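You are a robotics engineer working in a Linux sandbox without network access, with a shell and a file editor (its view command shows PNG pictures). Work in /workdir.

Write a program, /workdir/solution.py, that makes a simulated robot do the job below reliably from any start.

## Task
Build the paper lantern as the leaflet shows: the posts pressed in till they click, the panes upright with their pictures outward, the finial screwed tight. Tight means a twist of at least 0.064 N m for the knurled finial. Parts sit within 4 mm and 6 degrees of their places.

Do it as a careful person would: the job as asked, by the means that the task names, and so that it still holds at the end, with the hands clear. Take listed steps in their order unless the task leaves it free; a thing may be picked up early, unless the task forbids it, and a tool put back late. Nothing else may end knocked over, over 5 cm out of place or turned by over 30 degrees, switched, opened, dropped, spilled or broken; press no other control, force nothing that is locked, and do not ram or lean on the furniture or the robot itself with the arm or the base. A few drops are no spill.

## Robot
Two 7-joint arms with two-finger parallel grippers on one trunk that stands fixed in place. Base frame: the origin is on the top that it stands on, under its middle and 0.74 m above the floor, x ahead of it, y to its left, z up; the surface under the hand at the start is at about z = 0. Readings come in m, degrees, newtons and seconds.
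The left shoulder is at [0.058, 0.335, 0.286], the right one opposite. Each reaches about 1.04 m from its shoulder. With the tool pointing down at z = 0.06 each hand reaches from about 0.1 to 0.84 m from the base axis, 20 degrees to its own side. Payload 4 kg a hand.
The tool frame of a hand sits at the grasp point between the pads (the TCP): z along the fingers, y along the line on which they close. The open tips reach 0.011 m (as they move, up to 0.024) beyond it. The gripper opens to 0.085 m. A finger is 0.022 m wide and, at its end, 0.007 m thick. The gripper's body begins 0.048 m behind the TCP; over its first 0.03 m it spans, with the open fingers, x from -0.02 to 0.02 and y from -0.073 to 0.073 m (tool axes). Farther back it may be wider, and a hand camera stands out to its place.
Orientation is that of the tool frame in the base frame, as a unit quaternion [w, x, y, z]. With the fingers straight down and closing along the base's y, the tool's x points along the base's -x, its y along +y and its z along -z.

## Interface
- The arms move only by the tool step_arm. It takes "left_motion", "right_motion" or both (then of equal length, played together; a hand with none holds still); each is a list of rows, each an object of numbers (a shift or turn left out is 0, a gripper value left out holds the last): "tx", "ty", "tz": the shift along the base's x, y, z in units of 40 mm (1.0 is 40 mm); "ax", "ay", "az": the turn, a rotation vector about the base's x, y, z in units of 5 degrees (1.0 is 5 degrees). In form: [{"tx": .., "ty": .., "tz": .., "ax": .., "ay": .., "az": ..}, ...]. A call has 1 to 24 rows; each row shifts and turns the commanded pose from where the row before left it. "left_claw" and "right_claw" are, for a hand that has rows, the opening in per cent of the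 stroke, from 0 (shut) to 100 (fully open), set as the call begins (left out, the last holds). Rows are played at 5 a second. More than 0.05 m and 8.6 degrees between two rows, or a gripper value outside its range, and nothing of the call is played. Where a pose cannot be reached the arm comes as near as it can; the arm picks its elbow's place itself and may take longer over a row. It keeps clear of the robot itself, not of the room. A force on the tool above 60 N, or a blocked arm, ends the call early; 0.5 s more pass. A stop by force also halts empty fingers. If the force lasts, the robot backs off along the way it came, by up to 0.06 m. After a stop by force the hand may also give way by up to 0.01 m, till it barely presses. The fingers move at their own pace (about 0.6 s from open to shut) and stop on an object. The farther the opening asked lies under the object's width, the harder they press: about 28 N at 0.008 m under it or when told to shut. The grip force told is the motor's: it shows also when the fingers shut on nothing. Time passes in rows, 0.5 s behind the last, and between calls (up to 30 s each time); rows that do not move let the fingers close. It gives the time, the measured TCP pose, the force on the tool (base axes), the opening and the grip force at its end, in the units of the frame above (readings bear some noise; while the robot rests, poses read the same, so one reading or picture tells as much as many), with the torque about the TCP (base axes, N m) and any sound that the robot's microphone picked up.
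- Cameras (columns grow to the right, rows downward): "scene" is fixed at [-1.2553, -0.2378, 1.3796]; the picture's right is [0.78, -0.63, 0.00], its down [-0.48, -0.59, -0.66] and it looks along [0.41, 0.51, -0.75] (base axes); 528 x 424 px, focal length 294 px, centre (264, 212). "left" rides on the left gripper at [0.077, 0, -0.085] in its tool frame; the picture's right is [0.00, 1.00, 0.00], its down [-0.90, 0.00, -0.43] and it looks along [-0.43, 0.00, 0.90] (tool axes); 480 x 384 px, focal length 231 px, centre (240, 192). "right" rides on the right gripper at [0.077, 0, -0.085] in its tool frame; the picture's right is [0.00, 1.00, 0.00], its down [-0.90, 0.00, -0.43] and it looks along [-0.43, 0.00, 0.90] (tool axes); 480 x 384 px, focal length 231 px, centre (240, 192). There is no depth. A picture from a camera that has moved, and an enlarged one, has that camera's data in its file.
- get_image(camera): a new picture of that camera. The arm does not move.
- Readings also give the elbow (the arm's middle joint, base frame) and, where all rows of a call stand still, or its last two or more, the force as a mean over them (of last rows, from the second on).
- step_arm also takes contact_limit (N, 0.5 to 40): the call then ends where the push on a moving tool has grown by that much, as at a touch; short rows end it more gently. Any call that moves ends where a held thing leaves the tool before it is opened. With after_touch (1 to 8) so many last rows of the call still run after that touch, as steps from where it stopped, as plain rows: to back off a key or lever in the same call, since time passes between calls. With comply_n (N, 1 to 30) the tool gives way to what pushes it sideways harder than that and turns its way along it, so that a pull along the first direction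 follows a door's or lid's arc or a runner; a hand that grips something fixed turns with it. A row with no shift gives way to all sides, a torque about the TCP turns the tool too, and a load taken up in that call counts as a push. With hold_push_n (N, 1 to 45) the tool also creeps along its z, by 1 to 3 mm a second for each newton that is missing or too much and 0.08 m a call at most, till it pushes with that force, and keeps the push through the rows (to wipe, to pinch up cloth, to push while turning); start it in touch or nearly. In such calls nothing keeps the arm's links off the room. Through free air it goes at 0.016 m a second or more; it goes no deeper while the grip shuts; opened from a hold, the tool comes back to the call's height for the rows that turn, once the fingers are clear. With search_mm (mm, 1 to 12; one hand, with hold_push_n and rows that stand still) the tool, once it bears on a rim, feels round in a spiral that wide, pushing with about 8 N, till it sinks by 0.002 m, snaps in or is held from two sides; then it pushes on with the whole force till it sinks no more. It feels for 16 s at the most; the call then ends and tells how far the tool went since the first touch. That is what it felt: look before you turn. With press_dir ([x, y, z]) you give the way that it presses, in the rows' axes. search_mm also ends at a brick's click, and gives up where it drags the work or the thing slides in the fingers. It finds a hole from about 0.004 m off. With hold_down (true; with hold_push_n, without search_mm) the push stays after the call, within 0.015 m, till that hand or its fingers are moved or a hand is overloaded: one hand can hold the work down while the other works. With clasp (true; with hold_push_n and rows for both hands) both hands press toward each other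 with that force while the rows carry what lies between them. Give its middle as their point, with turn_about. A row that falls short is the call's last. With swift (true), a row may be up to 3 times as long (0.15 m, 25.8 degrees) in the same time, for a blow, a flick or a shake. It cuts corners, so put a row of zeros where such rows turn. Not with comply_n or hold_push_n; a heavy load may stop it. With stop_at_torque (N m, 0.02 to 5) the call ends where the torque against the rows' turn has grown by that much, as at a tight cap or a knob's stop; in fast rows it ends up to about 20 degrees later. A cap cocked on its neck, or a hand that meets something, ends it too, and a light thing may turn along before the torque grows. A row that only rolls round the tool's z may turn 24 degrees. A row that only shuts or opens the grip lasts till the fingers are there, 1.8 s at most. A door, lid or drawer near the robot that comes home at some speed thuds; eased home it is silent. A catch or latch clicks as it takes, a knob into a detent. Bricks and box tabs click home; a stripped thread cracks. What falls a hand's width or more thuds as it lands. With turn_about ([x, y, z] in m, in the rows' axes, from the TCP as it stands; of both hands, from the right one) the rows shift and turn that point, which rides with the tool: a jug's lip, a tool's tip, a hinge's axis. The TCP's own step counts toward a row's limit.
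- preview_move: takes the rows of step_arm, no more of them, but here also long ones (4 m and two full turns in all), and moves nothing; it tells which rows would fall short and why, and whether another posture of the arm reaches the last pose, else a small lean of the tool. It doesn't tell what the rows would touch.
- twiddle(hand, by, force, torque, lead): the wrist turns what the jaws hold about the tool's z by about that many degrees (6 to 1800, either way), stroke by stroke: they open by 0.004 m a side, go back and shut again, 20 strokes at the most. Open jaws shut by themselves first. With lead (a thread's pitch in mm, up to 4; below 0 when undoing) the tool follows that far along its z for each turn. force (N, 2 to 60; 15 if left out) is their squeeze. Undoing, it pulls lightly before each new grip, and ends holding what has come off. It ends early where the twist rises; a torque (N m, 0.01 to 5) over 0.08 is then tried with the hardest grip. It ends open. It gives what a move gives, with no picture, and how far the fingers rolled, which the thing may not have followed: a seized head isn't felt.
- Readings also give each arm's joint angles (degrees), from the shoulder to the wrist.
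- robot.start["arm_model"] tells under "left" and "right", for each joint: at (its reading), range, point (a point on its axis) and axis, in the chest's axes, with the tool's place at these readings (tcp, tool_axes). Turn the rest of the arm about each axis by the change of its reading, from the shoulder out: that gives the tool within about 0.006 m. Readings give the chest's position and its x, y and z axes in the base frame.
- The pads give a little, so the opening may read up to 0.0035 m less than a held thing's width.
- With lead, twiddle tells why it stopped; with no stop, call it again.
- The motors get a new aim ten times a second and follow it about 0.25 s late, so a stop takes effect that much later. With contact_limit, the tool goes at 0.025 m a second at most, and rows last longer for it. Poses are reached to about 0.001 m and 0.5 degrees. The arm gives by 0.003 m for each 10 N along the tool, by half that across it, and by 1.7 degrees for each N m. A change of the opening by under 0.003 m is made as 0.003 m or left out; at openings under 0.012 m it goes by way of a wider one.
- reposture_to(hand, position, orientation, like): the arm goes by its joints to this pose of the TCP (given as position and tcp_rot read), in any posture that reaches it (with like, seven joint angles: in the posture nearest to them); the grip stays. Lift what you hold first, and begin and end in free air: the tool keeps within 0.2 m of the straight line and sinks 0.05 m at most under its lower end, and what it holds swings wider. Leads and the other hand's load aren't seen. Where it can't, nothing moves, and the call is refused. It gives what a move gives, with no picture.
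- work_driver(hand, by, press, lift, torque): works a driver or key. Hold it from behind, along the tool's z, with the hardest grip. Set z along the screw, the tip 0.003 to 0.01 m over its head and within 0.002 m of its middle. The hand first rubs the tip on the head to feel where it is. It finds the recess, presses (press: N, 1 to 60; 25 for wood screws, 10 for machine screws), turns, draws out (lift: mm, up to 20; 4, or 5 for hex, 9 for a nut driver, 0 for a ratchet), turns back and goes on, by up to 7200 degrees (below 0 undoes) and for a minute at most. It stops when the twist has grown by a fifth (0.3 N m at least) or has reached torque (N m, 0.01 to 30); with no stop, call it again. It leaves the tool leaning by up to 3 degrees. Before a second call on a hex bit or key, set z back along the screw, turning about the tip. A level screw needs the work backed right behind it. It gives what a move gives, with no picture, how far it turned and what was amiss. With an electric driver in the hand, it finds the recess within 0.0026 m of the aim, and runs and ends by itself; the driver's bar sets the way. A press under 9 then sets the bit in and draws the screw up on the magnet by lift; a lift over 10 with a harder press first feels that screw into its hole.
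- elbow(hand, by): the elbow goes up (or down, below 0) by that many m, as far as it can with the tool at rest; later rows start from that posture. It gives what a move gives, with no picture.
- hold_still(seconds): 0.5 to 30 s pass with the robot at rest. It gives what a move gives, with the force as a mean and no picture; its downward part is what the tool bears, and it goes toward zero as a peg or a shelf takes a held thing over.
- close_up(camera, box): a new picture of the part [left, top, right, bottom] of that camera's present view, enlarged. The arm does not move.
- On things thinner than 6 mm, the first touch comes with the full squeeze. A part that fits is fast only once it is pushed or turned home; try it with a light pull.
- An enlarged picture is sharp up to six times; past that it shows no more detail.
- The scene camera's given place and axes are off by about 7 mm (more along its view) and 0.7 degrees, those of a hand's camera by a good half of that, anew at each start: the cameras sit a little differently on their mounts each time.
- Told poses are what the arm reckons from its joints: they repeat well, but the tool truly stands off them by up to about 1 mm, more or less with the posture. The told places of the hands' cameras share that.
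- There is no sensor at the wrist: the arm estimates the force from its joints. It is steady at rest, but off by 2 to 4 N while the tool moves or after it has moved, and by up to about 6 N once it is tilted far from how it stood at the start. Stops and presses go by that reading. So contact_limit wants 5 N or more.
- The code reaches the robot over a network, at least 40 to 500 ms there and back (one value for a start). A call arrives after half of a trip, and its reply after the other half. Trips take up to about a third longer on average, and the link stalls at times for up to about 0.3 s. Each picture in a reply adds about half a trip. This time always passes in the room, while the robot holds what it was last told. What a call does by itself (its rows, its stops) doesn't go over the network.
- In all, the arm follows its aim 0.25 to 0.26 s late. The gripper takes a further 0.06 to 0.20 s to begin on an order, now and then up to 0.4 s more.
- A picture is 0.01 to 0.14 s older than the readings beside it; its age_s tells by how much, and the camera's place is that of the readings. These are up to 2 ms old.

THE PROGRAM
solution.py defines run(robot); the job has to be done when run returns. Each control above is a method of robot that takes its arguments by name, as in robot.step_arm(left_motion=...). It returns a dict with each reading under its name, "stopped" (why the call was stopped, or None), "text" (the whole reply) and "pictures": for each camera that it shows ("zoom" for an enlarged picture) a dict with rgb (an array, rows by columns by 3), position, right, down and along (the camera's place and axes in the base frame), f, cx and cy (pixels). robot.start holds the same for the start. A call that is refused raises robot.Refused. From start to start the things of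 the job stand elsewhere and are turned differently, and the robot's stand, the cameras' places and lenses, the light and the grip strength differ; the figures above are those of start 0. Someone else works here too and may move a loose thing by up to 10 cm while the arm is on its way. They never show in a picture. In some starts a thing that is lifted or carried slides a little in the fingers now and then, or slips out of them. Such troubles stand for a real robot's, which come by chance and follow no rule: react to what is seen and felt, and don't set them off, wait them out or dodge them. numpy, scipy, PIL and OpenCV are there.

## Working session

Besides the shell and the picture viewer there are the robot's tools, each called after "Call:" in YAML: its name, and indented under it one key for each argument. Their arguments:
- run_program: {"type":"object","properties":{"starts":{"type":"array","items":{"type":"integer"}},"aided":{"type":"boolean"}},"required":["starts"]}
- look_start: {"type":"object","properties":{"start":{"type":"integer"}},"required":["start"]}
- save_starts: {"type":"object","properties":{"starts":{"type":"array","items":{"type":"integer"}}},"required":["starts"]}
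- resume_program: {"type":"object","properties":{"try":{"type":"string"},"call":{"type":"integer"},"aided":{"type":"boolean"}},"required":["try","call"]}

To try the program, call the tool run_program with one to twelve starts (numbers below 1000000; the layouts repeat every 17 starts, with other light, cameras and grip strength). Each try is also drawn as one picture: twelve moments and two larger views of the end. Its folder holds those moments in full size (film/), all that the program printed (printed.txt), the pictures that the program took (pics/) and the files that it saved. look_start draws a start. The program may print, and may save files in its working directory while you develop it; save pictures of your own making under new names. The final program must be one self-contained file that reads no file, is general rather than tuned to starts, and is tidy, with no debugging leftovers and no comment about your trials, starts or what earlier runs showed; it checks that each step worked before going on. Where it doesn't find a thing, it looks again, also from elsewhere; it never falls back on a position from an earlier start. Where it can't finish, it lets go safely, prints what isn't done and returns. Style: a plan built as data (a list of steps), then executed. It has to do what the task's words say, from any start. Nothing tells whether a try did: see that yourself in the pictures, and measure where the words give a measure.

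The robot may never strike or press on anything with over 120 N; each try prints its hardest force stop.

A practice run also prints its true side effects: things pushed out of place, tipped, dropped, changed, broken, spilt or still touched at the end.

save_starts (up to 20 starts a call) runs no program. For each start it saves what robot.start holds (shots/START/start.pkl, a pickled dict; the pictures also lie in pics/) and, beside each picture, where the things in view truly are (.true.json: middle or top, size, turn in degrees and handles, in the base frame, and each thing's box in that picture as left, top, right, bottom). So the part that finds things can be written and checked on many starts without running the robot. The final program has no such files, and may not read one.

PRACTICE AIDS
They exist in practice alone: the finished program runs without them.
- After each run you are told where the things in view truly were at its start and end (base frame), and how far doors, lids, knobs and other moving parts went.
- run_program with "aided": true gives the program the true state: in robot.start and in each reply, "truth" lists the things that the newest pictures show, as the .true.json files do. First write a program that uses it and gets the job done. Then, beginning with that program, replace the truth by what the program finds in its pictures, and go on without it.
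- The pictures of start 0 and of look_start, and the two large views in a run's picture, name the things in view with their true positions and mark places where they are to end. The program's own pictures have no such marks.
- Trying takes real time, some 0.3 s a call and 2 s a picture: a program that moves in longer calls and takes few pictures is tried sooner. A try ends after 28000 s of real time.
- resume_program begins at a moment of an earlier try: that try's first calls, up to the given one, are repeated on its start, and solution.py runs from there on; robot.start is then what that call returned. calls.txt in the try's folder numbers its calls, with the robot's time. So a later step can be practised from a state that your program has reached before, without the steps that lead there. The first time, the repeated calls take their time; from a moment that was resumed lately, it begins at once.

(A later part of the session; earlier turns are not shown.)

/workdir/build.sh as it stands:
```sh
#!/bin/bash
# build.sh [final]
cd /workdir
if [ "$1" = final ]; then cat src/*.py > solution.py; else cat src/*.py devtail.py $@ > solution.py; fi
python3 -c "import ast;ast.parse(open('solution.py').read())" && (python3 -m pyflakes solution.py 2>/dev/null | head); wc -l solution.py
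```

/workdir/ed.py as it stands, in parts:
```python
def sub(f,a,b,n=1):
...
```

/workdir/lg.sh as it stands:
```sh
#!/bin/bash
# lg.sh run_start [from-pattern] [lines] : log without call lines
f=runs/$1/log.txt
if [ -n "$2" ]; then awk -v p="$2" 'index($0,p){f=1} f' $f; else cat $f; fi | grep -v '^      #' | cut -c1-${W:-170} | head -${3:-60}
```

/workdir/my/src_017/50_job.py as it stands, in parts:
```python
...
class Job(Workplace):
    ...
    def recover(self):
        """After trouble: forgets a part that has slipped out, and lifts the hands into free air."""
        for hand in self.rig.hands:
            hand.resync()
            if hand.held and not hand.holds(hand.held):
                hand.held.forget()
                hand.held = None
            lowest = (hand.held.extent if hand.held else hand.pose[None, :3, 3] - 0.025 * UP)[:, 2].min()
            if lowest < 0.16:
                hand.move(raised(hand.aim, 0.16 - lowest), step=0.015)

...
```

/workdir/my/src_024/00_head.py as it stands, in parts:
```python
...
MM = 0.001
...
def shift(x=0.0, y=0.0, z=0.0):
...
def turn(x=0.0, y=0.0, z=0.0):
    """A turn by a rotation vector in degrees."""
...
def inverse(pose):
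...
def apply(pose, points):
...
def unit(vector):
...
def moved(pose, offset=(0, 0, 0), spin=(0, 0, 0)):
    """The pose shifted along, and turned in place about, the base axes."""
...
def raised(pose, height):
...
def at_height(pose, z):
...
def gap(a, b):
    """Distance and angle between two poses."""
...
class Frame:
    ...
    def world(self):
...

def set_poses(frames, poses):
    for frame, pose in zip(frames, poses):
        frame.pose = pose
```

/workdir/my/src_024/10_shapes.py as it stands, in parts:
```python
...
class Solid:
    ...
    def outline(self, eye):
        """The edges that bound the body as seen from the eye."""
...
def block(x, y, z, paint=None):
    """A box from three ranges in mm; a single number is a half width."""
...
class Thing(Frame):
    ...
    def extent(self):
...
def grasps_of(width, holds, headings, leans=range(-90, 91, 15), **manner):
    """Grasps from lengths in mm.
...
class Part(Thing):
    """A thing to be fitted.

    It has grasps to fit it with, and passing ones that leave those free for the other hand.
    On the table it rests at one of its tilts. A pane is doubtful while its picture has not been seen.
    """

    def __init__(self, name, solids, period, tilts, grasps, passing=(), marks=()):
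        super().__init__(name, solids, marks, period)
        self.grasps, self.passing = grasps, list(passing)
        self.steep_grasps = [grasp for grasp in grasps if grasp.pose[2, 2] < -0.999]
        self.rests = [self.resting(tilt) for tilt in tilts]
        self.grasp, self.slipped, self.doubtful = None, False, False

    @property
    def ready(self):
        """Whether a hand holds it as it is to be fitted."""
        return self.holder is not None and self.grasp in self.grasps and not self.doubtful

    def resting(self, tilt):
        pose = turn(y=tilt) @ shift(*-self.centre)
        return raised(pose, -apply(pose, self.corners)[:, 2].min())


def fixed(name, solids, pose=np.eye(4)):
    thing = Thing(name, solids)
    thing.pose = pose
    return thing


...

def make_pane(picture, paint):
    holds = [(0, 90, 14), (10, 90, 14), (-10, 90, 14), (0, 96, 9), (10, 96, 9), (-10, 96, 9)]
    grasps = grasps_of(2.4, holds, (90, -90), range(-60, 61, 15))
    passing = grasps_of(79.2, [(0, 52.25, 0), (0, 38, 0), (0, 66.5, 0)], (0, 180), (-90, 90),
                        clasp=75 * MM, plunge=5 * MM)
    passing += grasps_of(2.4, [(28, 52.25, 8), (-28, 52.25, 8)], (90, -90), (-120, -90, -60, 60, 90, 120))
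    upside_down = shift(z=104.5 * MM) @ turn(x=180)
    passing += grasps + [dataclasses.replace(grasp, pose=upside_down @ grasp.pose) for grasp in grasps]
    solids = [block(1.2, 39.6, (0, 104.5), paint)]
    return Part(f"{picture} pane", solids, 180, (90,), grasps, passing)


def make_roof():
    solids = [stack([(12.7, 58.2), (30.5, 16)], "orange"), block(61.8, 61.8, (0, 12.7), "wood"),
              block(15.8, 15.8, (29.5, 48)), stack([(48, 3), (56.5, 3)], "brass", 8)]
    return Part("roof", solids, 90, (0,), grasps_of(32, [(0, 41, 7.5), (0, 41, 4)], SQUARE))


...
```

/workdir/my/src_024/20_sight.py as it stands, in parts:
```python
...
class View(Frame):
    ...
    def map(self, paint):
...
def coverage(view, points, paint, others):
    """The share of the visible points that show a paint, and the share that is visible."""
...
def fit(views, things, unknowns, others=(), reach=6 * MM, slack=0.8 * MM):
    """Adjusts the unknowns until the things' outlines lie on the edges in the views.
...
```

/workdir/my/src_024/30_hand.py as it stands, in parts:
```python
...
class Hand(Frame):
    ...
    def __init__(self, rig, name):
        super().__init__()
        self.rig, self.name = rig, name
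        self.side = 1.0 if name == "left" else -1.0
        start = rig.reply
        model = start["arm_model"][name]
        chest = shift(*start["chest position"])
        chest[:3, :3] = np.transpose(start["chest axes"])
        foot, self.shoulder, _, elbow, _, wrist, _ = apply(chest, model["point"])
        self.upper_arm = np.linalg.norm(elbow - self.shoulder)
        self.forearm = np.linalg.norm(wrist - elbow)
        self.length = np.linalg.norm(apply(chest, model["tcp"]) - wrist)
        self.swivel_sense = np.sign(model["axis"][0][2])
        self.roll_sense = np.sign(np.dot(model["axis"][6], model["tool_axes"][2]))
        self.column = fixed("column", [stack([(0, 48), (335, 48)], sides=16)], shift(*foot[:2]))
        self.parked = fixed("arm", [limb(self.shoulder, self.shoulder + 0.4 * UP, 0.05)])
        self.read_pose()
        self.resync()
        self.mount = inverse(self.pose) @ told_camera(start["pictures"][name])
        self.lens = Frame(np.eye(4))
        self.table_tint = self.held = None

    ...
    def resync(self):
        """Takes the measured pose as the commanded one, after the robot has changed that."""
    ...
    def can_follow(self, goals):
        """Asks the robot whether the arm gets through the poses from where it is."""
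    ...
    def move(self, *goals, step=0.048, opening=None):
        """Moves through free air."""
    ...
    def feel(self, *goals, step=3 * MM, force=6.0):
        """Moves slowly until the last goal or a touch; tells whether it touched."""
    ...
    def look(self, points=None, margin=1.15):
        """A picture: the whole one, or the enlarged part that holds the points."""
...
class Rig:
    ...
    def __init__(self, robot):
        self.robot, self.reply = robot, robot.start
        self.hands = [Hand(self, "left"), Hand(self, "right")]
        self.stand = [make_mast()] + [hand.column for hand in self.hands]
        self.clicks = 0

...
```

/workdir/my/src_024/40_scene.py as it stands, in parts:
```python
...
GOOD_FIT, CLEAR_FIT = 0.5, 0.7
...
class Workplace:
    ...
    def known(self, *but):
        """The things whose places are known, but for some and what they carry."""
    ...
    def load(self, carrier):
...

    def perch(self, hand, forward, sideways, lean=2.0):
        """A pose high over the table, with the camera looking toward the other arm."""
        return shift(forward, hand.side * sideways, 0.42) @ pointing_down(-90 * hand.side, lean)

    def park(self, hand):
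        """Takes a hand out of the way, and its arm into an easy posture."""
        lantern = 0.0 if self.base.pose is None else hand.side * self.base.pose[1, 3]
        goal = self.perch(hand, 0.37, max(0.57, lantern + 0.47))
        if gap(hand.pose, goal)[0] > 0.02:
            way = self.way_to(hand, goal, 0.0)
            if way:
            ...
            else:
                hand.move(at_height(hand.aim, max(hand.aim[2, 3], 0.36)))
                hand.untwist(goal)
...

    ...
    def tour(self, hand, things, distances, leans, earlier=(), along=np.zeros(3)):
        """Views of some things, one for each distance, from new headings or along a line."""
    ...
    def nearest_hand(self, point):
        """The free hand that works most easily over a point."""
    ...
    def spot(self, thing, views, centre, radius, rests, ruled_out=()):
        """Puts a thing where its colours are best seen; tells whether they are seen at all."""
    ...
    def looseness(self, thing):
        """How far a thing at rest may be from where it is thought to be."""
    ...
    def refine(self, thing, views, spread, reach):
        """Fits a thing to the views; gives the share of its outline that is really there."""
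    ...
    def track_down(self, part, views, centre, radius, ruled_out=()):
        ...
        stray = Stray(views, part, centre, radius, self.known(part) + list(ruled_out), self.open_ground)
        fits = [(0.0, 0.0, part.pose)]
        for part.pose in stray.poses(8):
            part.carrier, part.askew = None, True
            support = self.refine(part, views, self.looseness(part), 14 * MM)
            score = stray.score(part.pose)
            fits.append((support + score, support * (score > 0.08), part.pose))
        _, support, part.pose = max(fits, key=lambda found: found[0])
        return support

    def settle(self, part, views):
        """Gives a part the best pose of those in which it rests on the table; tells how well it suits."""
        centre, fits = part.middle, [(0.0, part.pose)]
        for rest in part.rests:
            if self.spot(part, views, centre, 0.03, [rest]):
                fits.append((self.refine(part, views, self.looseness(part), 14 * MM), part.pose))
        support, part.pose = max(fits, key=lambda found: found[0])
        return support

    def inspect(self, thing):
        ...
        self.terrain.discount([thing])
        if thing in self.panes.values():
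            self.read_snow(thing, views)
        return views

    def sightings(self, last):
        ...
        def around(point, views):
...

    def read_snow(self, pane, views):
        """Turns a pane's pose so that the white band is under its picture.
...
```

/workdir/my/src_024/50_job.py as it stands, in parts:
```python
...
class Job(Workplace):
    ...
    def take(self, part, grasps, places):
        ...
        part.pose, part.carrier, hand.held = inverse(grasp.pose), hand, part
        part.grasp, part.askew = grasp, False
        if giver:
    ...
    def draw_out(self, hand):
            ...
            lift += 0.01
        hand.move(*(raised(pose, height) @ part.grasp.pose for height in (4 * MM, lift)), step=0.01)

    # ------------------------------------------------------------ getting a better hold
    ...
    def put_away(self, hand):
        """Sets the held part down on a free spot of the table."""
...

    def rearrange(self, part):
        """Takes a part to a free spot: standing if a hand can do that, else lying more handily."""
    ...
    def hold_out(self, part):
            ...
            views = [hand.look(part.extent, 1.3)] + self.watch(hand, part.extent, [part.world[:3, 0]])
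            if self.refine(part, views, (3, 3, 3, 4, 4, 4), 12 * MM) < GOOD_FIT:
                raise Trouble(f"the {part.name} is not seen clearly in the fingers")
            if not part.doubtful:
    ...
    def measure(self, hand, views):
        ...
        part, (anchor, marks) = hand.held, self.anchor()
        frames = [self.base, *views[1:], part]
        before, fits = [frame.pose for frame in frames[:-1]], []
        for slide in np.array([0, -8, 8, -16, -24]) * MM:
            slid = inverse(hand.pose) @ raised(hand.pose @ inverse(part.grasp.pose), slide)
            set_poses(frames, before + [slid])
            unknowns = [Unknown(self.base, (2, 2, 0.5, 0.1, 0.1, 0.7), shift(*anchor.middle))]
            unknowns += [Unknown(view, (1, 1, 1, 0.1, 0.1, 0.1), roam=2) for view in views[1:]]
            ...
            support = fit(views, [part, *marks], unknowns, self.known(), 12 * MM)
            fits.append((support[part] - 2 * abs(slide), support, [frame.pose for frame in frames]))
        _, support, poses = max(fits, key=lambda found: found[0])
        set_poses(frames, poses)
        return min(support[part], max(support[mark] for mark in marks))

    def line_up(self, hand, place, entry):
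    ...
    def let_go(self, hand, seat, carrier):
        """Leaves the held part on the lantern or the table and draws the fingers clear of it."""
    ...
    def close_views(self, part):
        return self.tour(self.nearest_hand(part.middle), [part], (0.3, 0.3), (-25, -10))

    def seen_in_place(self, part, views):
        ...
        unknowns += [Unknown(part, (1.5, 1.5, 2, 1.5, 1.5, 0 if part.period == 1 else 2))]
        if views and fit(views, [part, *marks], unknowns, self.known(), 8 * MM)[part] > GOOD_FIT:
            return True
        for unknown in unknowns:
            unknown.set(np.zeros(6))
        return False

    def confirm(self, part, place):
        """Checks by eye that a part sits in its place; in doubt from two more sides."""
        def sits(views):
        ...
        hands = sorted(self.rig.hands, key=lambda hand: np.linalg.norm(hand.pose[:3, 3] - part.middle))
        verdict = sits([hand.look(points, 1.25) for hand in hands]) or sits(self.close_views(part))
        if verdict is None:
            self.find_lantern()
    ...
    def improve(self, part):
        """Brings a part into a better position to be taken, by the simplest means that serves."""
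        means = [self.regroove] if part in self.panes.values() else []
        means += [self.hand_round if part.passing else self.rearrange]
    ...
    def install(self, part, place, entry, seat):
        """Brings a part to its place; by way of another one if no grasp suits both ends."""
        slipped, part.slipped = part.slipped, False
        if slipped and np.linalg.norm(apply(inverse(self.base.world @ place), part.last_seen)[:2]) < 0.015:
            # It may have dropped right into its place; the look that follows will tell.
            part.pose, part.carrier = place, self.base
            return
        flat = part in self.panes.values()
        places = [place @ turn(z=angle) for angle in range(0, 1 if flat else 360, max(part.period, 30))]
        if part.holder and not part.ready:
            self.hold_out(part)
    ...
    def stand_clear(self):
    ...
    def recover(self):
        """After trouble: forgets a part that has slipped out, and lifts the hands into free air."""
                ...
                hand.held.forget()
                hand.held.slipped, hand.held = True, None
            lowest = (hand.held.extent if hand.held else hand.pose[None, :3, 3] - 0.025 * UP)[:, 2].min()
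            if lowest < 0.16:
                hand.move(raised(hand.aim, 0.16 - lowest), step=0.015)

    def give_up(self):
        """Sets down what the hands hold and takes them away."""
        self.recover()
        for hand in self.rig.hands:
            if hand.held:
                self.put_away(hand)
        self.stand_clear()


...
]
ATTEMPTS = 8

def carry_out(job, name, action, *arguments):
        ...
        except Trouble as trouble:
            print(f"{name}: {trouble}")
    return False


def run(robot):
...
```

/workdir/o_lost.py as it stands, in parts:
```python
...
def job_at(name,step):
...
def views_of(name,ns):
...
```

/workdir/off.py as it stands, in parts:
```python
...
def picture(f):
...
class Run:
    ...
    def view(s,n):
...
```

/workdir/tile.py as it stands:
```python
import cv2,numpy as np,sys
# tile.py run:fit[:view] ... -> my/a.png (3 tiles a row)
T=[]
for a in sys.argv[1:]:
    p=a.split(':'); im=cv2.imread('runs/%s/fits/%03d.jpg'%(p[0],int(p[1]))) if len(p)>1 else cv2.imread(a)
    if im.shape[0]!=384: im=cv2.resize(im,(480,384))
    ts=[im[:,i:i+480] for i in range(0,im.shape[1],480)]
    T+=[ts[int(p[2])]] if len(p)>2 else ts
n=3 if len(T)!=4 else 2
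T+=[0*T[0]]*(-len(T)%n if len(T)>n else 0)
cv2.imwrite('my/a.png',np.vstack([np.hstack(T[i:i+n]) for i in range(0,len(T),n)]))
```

View /workdir/my/a.png

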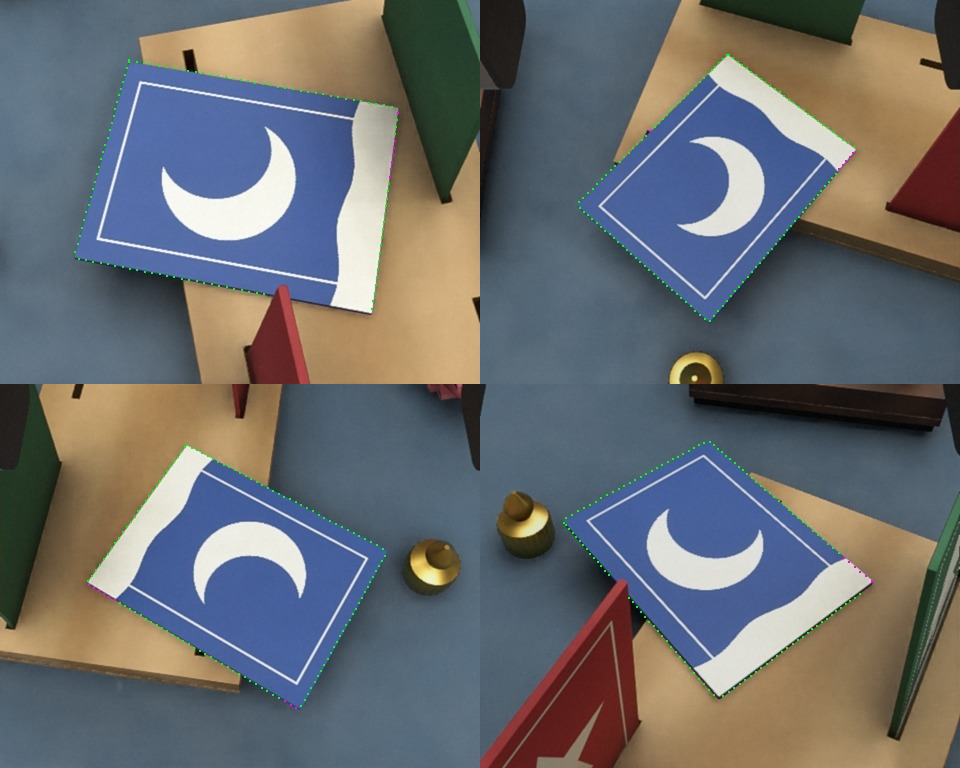

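```bash
cd /workdir && cat ed.py && cat > my/e1.py <<'EOF'
exec(open('ed.py').read())
sub(H,'''def set_poses(frames, poses):
    for frame, pose in zip(frames, poses):
        frame.pose = pose
''','''def best_outcome(frames, starts, trial):
    """Runs a trial from several poses of the first frame; keeps and gives the best outcome."""
    def put(poses):
        for frame, pose in zip(frames, poses):
            frame.pose = pose

    before, outcomes = [frame.pose for frame in frames[1:]], []
    for start in starts:
        put([start, *before])
        outcomes.append((trial(), [frame.pose for frame in frames]))
    outcome, poses = max(outcomes, key=lambda pair: pair[0])
    put(poses)
    return outcome


def slid(pose):
    """A pose, and those a little up and down its own axis."""
    return [pose @ shift(z=slide * MM) for slide in (0, -12, 12)]
''')
sub(W,'''        fits = [(0.0, 0.0, part.pose)]
        for part.pose in stray.poses(8):
            part.carrier, part.askew = None, True
            support = self.refine(part, views, self.looseness(part), 14 * MM)
            score = stray.score(part.pose)
            fits.append((support + score, support * (score > 0.08), part.pose))
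        _, support, part.pose = max(fits, key=lambda found: found[0])
        return support
''','''
        def trial():
            support = self.refine(part, views, self.looseness(part), 14 * MM)
            score = stray.score(part.pose)
            return support + score, support * (score > 0.08)

        poses = stray.poses(8)
        if not poses:
            return 0.0
        part.carrier, part.askew = None, True
        best_outcome([part, *views], poses, trial)
        return best_outcome([part, *views], slid(part.pose), trial)[1]
''')
sub(W,'''        centre, fits = part.middle, [(0.0, part.pose)]
        for rest in part.rests:
            if self.spot(part, views, centre, 0.03, [rest]):
                fits.append((self.refine(part, views, self.looseness(part), 14 * MM), part.pose))
        support, part.pose = max(fits, key=lambda found: found[0])
        return support
''','''        centre = part.middle
        poses = [part.pose for rest in part.rests if self.spot(part, views, centre, 0.03, [rest])]
        if not poses:
            return 0.0
        return best_outcome([part, *views], poses, lambda: self.refine(part, views, self.looseness(part), 14 * MM))
''')
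sub(W,'''        if thing in self.panes.values():
            self.read_snow(thing, views)
        return views
''','''        if isinstance(thing, Pane):
            thing.doubtful = True
            self.read_snow(thing, views)
        return views
''')
s=open(W).read(); i=s.index('    def read_snow')
open(W,'w').write(s[:i]+'''    def strip(self, pane, pose, height, paint, views):
        """The share of a paint in a level strip on the picture side of a pane at some pose."""
        points = np.array(list(itertools.product([-1.2], range(-28, 29, 7), height + np.array([-3, 0, 3]))))
        facing = [view for view in views if unit(pane.middle - view.eye) @ pose[:3, 0] > 0.3]
        sights = [coverage(view, apply(pose, points * MM), paint, self.known(pane)) for view in facing]
        return np.mean([share for share, visible in sights if visible > 0.5] or [0.0])

    def read_snow(self, pane, views):
        """Turns a pane's pose so that the white band may lie under its picture."""
        def snow(symmetry):
            pose = pane.world @ symmetry
            return self.strip(pane, pose, 7, "paper", views) - self.strip(pane, pose, 7, pane.paint, views)

        snows = np.array([snow(symmetry) for symmetry in pane.symmetries])
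        if snows.max() > 0.3 or snows[0] < -0.3:
            pane.pose = pane.pose @ pane.symmetries[snows.argmax()]
            pane.doubtful = snows.max() <= 0.3

    def shows_top(self, pane, views):
        """Whether a pane's colour is seen to end at its top, from either side."""
        return any(self.strip(pane, pose, 96, pane.paint, views) - self.strip(pane, pose, 111, pane.paint, views) > 0.3
                   for pose in (pane.world, pane.world @ turn(z=180)))

''')
sub(S,'''    On the table it rests at one of its tilts. A pane is doubtful while its picture has not been seen.
    """
''','''    On the table it rests at one of its tilts. It is doubtful while it is not known which way
    round it is, and presumed while it is only thought to have dropped into its place.
    """
''')
sub(S,'self.grasp, self.slipped, self.doubtful = None, False, False','self.grasp, self.doubtful, self.presumed = None, False, False')
s=open(S).read(); i=s.index('def make_pane(picture'); j=s.index('def make_roof')
s=s[:i]+s[j:]
i=s.index('def fixed(')
s=s[:i]+'''class Pane(Part):
    """A pane; turned by one of its symmetries it keeps its outline."""

    def __init__(self, picture, paint):
        self.symmetries = [shift(z=52.25 * MM) @ flip @ shift(z=-52.25 * MM)
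                           for flip in (turn(), turn(z=180), turn(y=180), turn(x=180))]
        holds = [(0, 90, 14), (10, 90, 14), (-10, 90, 14), (0, 96, 9), (10, 96, 9), (-10, 96, 9)]
        grasps = grasps_of(2.4, holds, (90, -90), range(-60, 61, 15))
        holds = [(0, 52.25 + along, 0) for along in (0, -14, 14, -28, 28)]
        passing = grasps_of(79.2, holds, (0, 180), (-90, 90), clasp=75 * MM, plunge=5 * MM)
        passing += grasps_of(2.4, [(28, 52.25, 8), (-28, 52.25, 8)], (90, -90), (-120, -90, -60, 60, 90, 120))
        passing += [dataclasses.replace(grasp, pose=self.symmetries[3] @ grasp.pose) for grasp in grasps]
        solids = [block(1.2, 39.6, (0, 104.5), paint)]
        super().__init__(f"{picture} pane", solids, 180, (90,), grasps, grasps + passing)


'''+s[i:]
open(S,'w').write(s)
sub(W,'make_pane(picture, paint)','Pane(picture, paint)')
sub(W,'''    def perch(self''','''    def rise(self, hand, height, step=0.015):
        """Lifts a hand straight up, or slantwise where the arm cannot go straight up."""
        slants = [(0, 0), *itertools.product((10, 25, 50), range(0, 360, 45))]
        goals = [moved(hand.aim, apply(turn(z=heading), [height * math.tan(math.radians(slant)), 0, height]))
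                 for slant, heading in slants]
        hand.move(next((goal for goal in goals if hand.can_follow([goal])), goals[0]), step=step)

    def perch(self''')
sub(W,'hand.move(at_height(hand.aim, max(hand.aim[2, 3], 0.36)))','self.rise(hand, max(0.36 - hand.aim[2, 3], 0.0), 0.04)')
sub(J,'''        hand.move(*(raised(pose, height) @ part.grasp.pose for height in (4 * MM, lift)), step=0.01)
''','''        way = [raised(pose, height) @ part.grasp.pose for height in (4 * MM, lift)]
        if hand.can_follow(way + [raised(way[-1], 0.05)]):
            hand.move(*way, step=0.01)
        else:
            self.rise(hand, lift, 0.01)
''')
sub(J,'part.grasp, part.askew = grasp, False','part.grasp, part.askew, part.presumed = grasp, False, False')
sub(J,'''            if self.refine(part, views, (3, 3, 3, 4, 4, 4), 12 * MM) < GOOD_FIT:
''','''            if best_outcome([part, *views], slid(part.pose),
                            lambda: self.refine(part, views, (3, 3, 3, 4, 4, 4), 12 * MM)) < GOOD_FIT:
''')
sub(J,'''        frames = [self.base, *views[1:], part]
        before, fits = [frame.pose for frame in frames[:-1]], []
        for slide in np.array([0, -8, 8, -16, -24]) * MM:
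            slid = inverse(hand.pose) @ raised(hand.pose @ inverse(part.grasp.pose), slide)
            set_poses(frames, before + [slid])
            unknowns = [Unknown''','''        taken = inverse(part.grasp.pose)

        def trial():
            slide = gap(part.pose, taken)[0]
            unknowns = [Unknown''')
sub(J,'''            fits.append((support[part] - 2 * abs(slide), support, [frame.pose for frame in frames]))
        _, support, poses = max(fits, key=lambda found: found[0])
        set_poses(frames, poses)
        return min(support[part], max(support[mark] for mark in marks))
''','''            return support[part] - 2 * slide, min(support[part], max(support[mark] for mark in marks))

        starts = [inverse(hand.pose) @ raised(hand.pose @ taken, slide * MM) for slide in (0, -8, 8, -16, -24)]
        return best_outcome([part, self.base, *views], starts, trial)[1]
''')
sub(J,'''        return self.tour(self.nearest_hand(part.middle), [part], (0.3, 0.3), (-25, -10))
''','''        along = part.world[:3, 0] * isinstance(part, Pane)
        return self.tour(self.nearest_hand(part.middle), [part], (0.3, 0.3), (-25, -10), along=along)
''')
sub(J,'''        if views and fit(views, [part, *marks], unknowns, self.known(), 8 * MM)[part] > GOOD_FIT:
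            return True
''','''        if views and fit(views, [part, *marks], unknowns, self.known(), 8 * MM)[part] > GOOD_FIT:
            if not isinstance(part, Pane):
                return True
            if self.shows_top(part, views):
                self.read_snow(part, views)
                return True
''')
sub(J,'''        verdict = sits([hand.look(points, 1.25) for hand in hands]) or sits(self.close_views(part))
''','''        if not part.presumed and sits([hand.look(points, 1.25) for hand in hands]):
            return
        verdict = sits(self.close_views(part))
''')
sub(J,'''        slipped, part.slipped = part.slipped, False
        if slipped and np.linalg.norm(apply(inverse(self.base.world @ place), part.last_seen)[:2]) < 0.015:
            # It may have dropped right into its place; the look that follows will tell.
            part.pose, part.carrier = place, self.base
            return
        flat = part in self.panes.values()
        places = [place @ turn(z=angle) for angle in range(0, 1 if flat else 360, max(part.period, 30))]
''','''        if part.lost_near(self.base.world @ place):
            # It is looked for by turns right in its place and all around.
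            part.presumed = not part.presumed
            if part.presumed:
                part.pose, part.carrier = place, self.base
                return
        angles = [0] if isinstance(part, Pane) else range(0, 360, max(part.period, 30))
        places = [place @ turn(z=angle) for angle in angles]
''')
sub(J,'means = [self.regroove] if part in self.panes.values() else []','means = [self.regroove] if isinstance(part, Pane) else []')
sub(S,'''    def resting(self, tilt):''','''    def lost_near(self, place):
        return (self.pose is None and self.last_seen is not None
                and np.linalg.norm((self.last_seen - place[:3, 3])[:2]) < 0.015)

    def resting(self, tilt):''')
sub(J,'''                hand.held.slipped, hand.held = True, None
''','''                hand.held = None
''')
sub(J,'''                hand.move(raised(hand.aim, 0.16 - lowest), step=0.015)
''','''                self.rise(hand, 0.16 - lowest)
''')
sub(J,'''        self.recover()
        for hand in self.rig.hands:
            if hand.held:
                self.put_away(hand)
        self.stand_clear()
''','''        for hand, action in itertools.product(self.rig.hands, (self.put_away, self.put_straight_down)):
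            with contextlib.suppress(Trouble):
                if hand.held:
                    action(hand)
        self.stand_clear()
''')
sub(J,'''    def rearrange(self, part):''','''    def put_straight_down(self, hand):
        hand.resync()
        hand.feel(raised(hand.aim, -hand.held.extent[:, 2].min()), step=5 * MM)
        self.let_go(hand, hand.held.world, None)

    def rearrange(self, part):''')
sub(A,'''            self.resync()
            if stopped or distance''','''            self.resync()
            self.rig.bumps += bool(stopped) and "force" in stopped
            if stopped or distance''')
sub(A,'self.clicks = 0','self.clicks = self.bumps = 0')
sub(J,'''            print(f"{name}: {trouble}")
''','''            print(f"{name}: {trouble}")
            if job.rig.bumps >= BUMPS:
                break
''')
sub(J,'ATTEMPTS = 8','ATTEMPTS, BUMPS = 10, 3')
EOF
python3 my/e1.py; grep -n "set_poses\|slipped" src/*.py; grep -h -o "stopped[^|]*" runs/023_start165/log.txt | sort | uniq -c | sort -rn | head -8; grep -h "TROUBLE.*did not arrive" runs/*/log.txt | cut -d' ' -f6- | cut -c1-110 | sort | uniq -c | sort -rn | head
```

```text
def sub(f,a,b,n=1):
    s=open(f).read(); assert s.count(a)>=1,(f,a)
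    if n==1: assert s.count(a)==1,(f,a,s.count(a))
    open(f,'w').write(s.replace(a,b))
H,S,V,A,W,J=['src/%s.py'%n for n in('00_head','10_shapes','20_sight','30_hand','40_scene','50_job')]
src/50_job.py:702:        """After trouble: forgets a part that has slipped out, and lifts the hands into free air."""
      2 stopped in row 6 (right hand): the force on the tool passed its limit at 75 N (the readings are from after the stop); the commanded pose is now the measured one
      2 stopped in row 3 (right hand): the force on the tool passed its limit at 74 N (the readings are from after the stop); the commanded pose is now the measured one
      2 stopped in row 3 (right hand): the force on the tool passed its limit at 70 N (the readings are from after the stop); the commanded pose is now the measured one
      2 stopped in row 2 (right hand): the force on the tool passed its limit at 96 N (the readings are from after the stop); the commanded pose is now the measured one
      2 stopped in row 2 (right hand): the force on the tool passed its limit at 74 N (the readings are from after the stop); the commanded pose is now the measured one
     21 the right hand did not arrive: out of reach
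      3 the left hand did not arrive: out of reach
      2 the right hand did not arrive: stopped in row 3 (right hand): the arm was blocked (forearm on something outsid
      1 the right hand did not arrive: stopped in row 9 (right hand): the arm was blocked; the commanded pose is now t
      1 the right hand did not arrive: stopped in row 6 (right hand): the force on the tool passed its limit at 75 N (
      1 the right hand did not arrive: stopped in row 3 (right hand): the force on the tool passed its limit at 74 N (
      1 the right hand did not arrive: stopped in row 3 (right hand): the force on the tool passed its limit at 70 N (
      1 the right hand did not arrive: stopped in row 2 (right hand): the force on the tool passed its limit at 96 N (
      1 the right hand did not arrive: stopped in row 2 (right hand): the force on the tool passed its limit at 74 N (
```

```bash
cd /workdir && grep -l "arm was blocked" runs/*/log.txt; cat > my/e2.py <<'EOF'
exec(open('ed.py').read())
sub(A,'self.rig.bumps += bool(stopped) and "force" in stopped','self.rig.bumps += bool(stopped)')
sub(J,'''        for hand, action in itertools.product(self.rig.hands, (self.put_away, self.put_straight_down)):
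''','''        with contextlib.suppress(Trouble):
            self.recover()
        for hand, action in itertools.product(self.rig.hands, (self.put_away, self.put_straight_down)):
''')
EOF
python3 my/e2.py; cat off.py | head -60; grep -n "set_poses\|make_pane(" *.py | grep -v solution
```

```text
runs/015_start134/log.txt
# offline access to the pictures of runs
from dv import *
import json,os,re
def picture(f):
    d=json.load(open(f[:-4]+'.json')); d['rgb']=cv2.imread(f)[...,::-1]; return d
class Run:
    def __init__(s,name):
        s.dir='runs/'+name; s.name=name
        s.state=pickle.load(open(sorted(glob.glob(s.dir+'/state_*.pkl'))[-1],'rb'))
        s.truth=pickle.load(open(s.dir+'/truth.pkl','rb'))
        ns=[int(l.split()[0]) for l in open(s.dir+'/calls.txt') if 'get_image' in l or 'close_up' in l]
        fs=sorted((f for f in glob.glob(s.dir+'/pics/*.png') if not os.path.basename(f).startswith('000')),key=lambda f:int(os.path.basename(f).split('_')[0]))
        s.pic=dict(zip(ns,fs)); s.w={}; w={'l':(85.,None),'r':(85.,None)}
        for l in open(s.dir+'/log.txt'):
            m=re.match(r'\s+#(\d+) t\S+ \w+ (\w) .* P(\[.*?\]) .* w([-\d.]+)\S* J',l)
            if m: w=dict(w); w[m[2]]=(float(m[4]),np.array(eval(m[3]))*MM); s.w[int(m[1])]=w
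    def view(s,n):
        p=picture(s.pic[n]); w=s.w[max(k for k in s.w if k<n)]
        h=int(np.argmin([9 if w[k][1] is None else abs(np.linalg.norm(w[k][1]-p['position'])-.115) for k in 'lr']))
        lens,tint_,mount=s.state['hands'][h]; opening=max(0,w['lr'[h]][0]*MM)
        tool=told_camera(p)@inverse(mount)
        v=View(p,Frame(lens),[fixed('g',gripper(opening),tool)],tint_); v.tool=tool; v.h=h; v.n=n; v.opening=opening; return v
    def at(s,name,n):
        T=s.truth.get(name,{}); k=[k for k in T if k<=n]
        return T[max(k)] if k else []
o_side.py:9:        t=make_pane(k,p); t.pose=rack@st['things'][9+i][0]; P.append(t)
o_tpl.py:22:        v=Run(name).view(n); p=make_pane(k,paint); p.pose=pose
```

```bash
cd /workdir && cat > o_top.py <<'EOF'
from o_lost import *
from multiprocessing import Pool
def one(name):
    out=[]
    for k,step in enumerate(range(12,16)):
        f='runs/%s/state_%02d.pkl'%(name,step)
        if not os.path.exists(f): continue
        try:
            job=job_at(name,step); call=pickle.load(open(f,'rb'))['call']; r=off.Run(name)
            pane=list(job.panes.values())[k]
            if pane.carrier is not job.base: continue
            ns=[n for n in r.pic if n<=call][-2:]
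            views,_=views_of(name,ns)
        except Exception as e: out.append('%s %d err %s'%(name,step,e)); continue
        tops=[(job.strip(pane,p,96,pane.paint,views),job.strip(pane,p,111,pane.paint,views)) for p in(pane.world,pane.world@turn(z=180))]
        sn=[job.strip(pane,pane.world@s,7,'paper',views)-job.strip(pane,pane.world@s,7,pane.paint,views) for s in pane.symmetries]
        ok=job.shows_top(pane,views); before=pane.pose; job.read_snow(pane,views)
        out.append('%s %s %s %s top %s snow %s'%('ok ' if ok and before is pane.pose or ok and gap(before,pane.pose)[1]<1 else 'BAD',name,pane.name,ns,np.round(tops,2).tolist(),np.round(sn,2).tolist()))
    return out
names=sorted(os.path.basename(os.path.dirname(f)) for f in glob.glob('runs/*/state_13.pkl'))
with Pool(2) as p: R=sum(p.map(one,names),[])
print(len(R),sum(r.startswith('ok') for r in R))
for r in R:
    if not r.startswith('ok'): print(r)
open('my/top.txt','w').write('\n'.join(R))
EOF
python3 o_top.py 2>&1 | cut -c1-170 | head -50
```

```text
82 74
BAD 014_start2 house pane [277, 278] top [[0.0, 0.0], [0.0, 0.0]] snow [0.0, 0.0, 0.0, 0.0]
BAD 014_start2 tree pane [340, 341] top [[0.0, 0.0], [0.0, 0.0]] snow [0.0, 0.0, 0.0, 0.0]
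BAD 014_start2 star pane [370, 371] top [[0.0, 0.0], [0.0, 0.0]] snow [0.96, 0.0, 0.0, 0.0]
BAD 019_start137 star pane [536, 540] top [[0.0, 0.0], [0.0, 0.0]] snow [0.0, 0.0, 0.0, 0.0]
BAD 024_start156 star pane [539, 540] top [[0.0, 0.0], [0.0, 0.0]] snow [0.0, 0.0, 0.0, 0.0]
BAD 024_start162 tree pane [497, 498] top [[0.0, 0.0], [0.0, 0.0]] snow [0.0, 0.0, 0.0, 0.0]
BAD 024_start162 star pane [927, 930] top [[0.0, 0.0], [0.0, 0.0]] snow [0.0, 0.0, 0.0, 0.0]
BAD 024_start165 house pane [611, 612] top [[0.0, 0.0], [0.0, 0.0]] snow [0.0, 0.0, 0.0, 0.0]
```

```bash
cd /workdir && python3 - <<'EOF'
import re,numpy as np
D=[];S=[]
for l in open('my/top.txt'):
    if l.startswith('ok'):
        t=eval(l[l.index('top')+4:l.index('snow')]); s=eval(l[l.index('snow')+5:])
        D.append(max(a-b for a,b in t)); S.append((s[0],max(s[1:]),min(s[1:])))
print(np.sort(D).round(2)[:12]); S=np.array(S); print(np.sort(S[:,0]).round(2)); print(np.sort(S[:,1])[-5:])
EOF
python3 tile.py 024_start156:$(W=200 ./lg.sh 024_start156 'STEP sliding in the star' 40 | grep -E 'fit[0-9]+ .*star pane.*base' | head -1 | cut -c7-9) 024_start165:$(W=200 ./lg.sh 024_start165 'STEP sliding in the house' 140 | grep -E 'fit[0-9]+ .*house pane.*base' | head -1 | cut -c7-9)
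```

```text
[0.37 0.42 0.43 0.47 0.49 0.53 0.56 0.57 0.66 0.67 0.67 0.67]
[0.   0.   0.   0.   0.   0.   0.   0.   0.   0.   0.   0.   0.   0.
 0.   0.   0.   0.   0.   0.   0.   0.   0.   0.   0.   0.   0.   0.
 0.   0.   0.   0.   0.   0.   0.   0.   0.   0.   0.   0.   0.   0.
 0.   0.   0.   0.   0.   0.65 0.65 0.77 0.79 0.79 0.79 0.8  0.81 0.82
 0.85 0.87 0.87 0.91 0.92 0.92 0.93 0.94 0.95 0.95 0.96 0.96 0.97 0.98
 0.98 0.99 0.99 0.99]
[0. 0. 0. 0. 0.]
```

View /workdir/my/a.png

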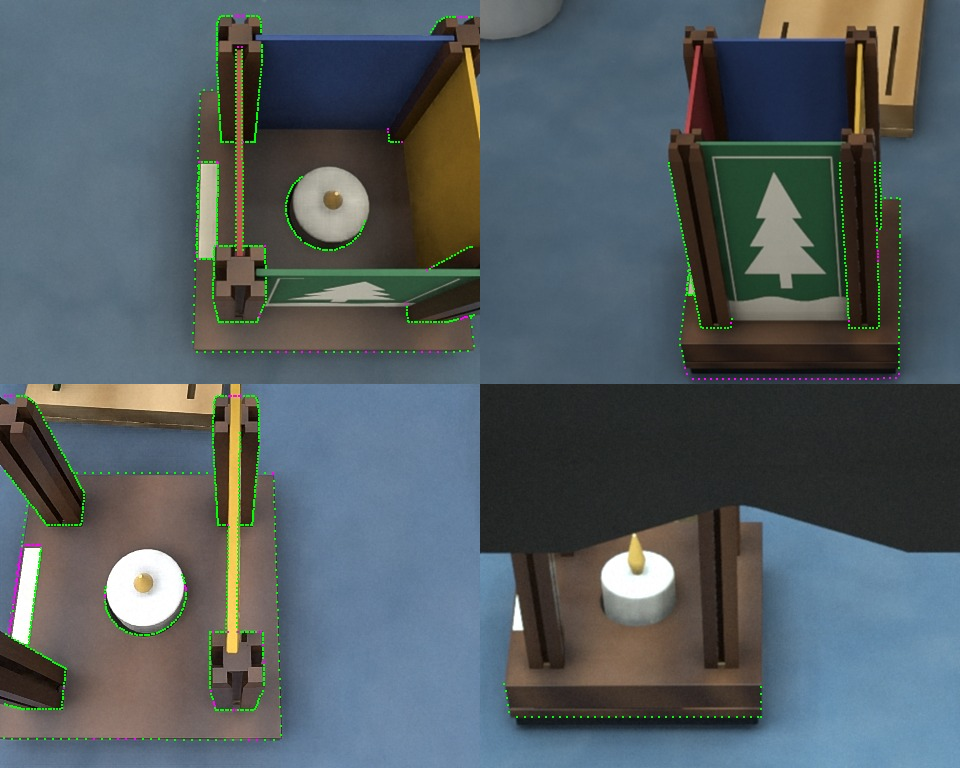

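```bash
cd /workdir && cat my/d1.py; echo "_SEED=0; _DROPS={'pane':1,'tea light':1,'roof':1,'finial':1}" > my/d2.py && ./build.sh my/x_drop.py my/d2.py && python3 -c "import solution"
```

```text
_SEED=0; _DROPS={'post':2,'pane':2}
2602 solution.py
```

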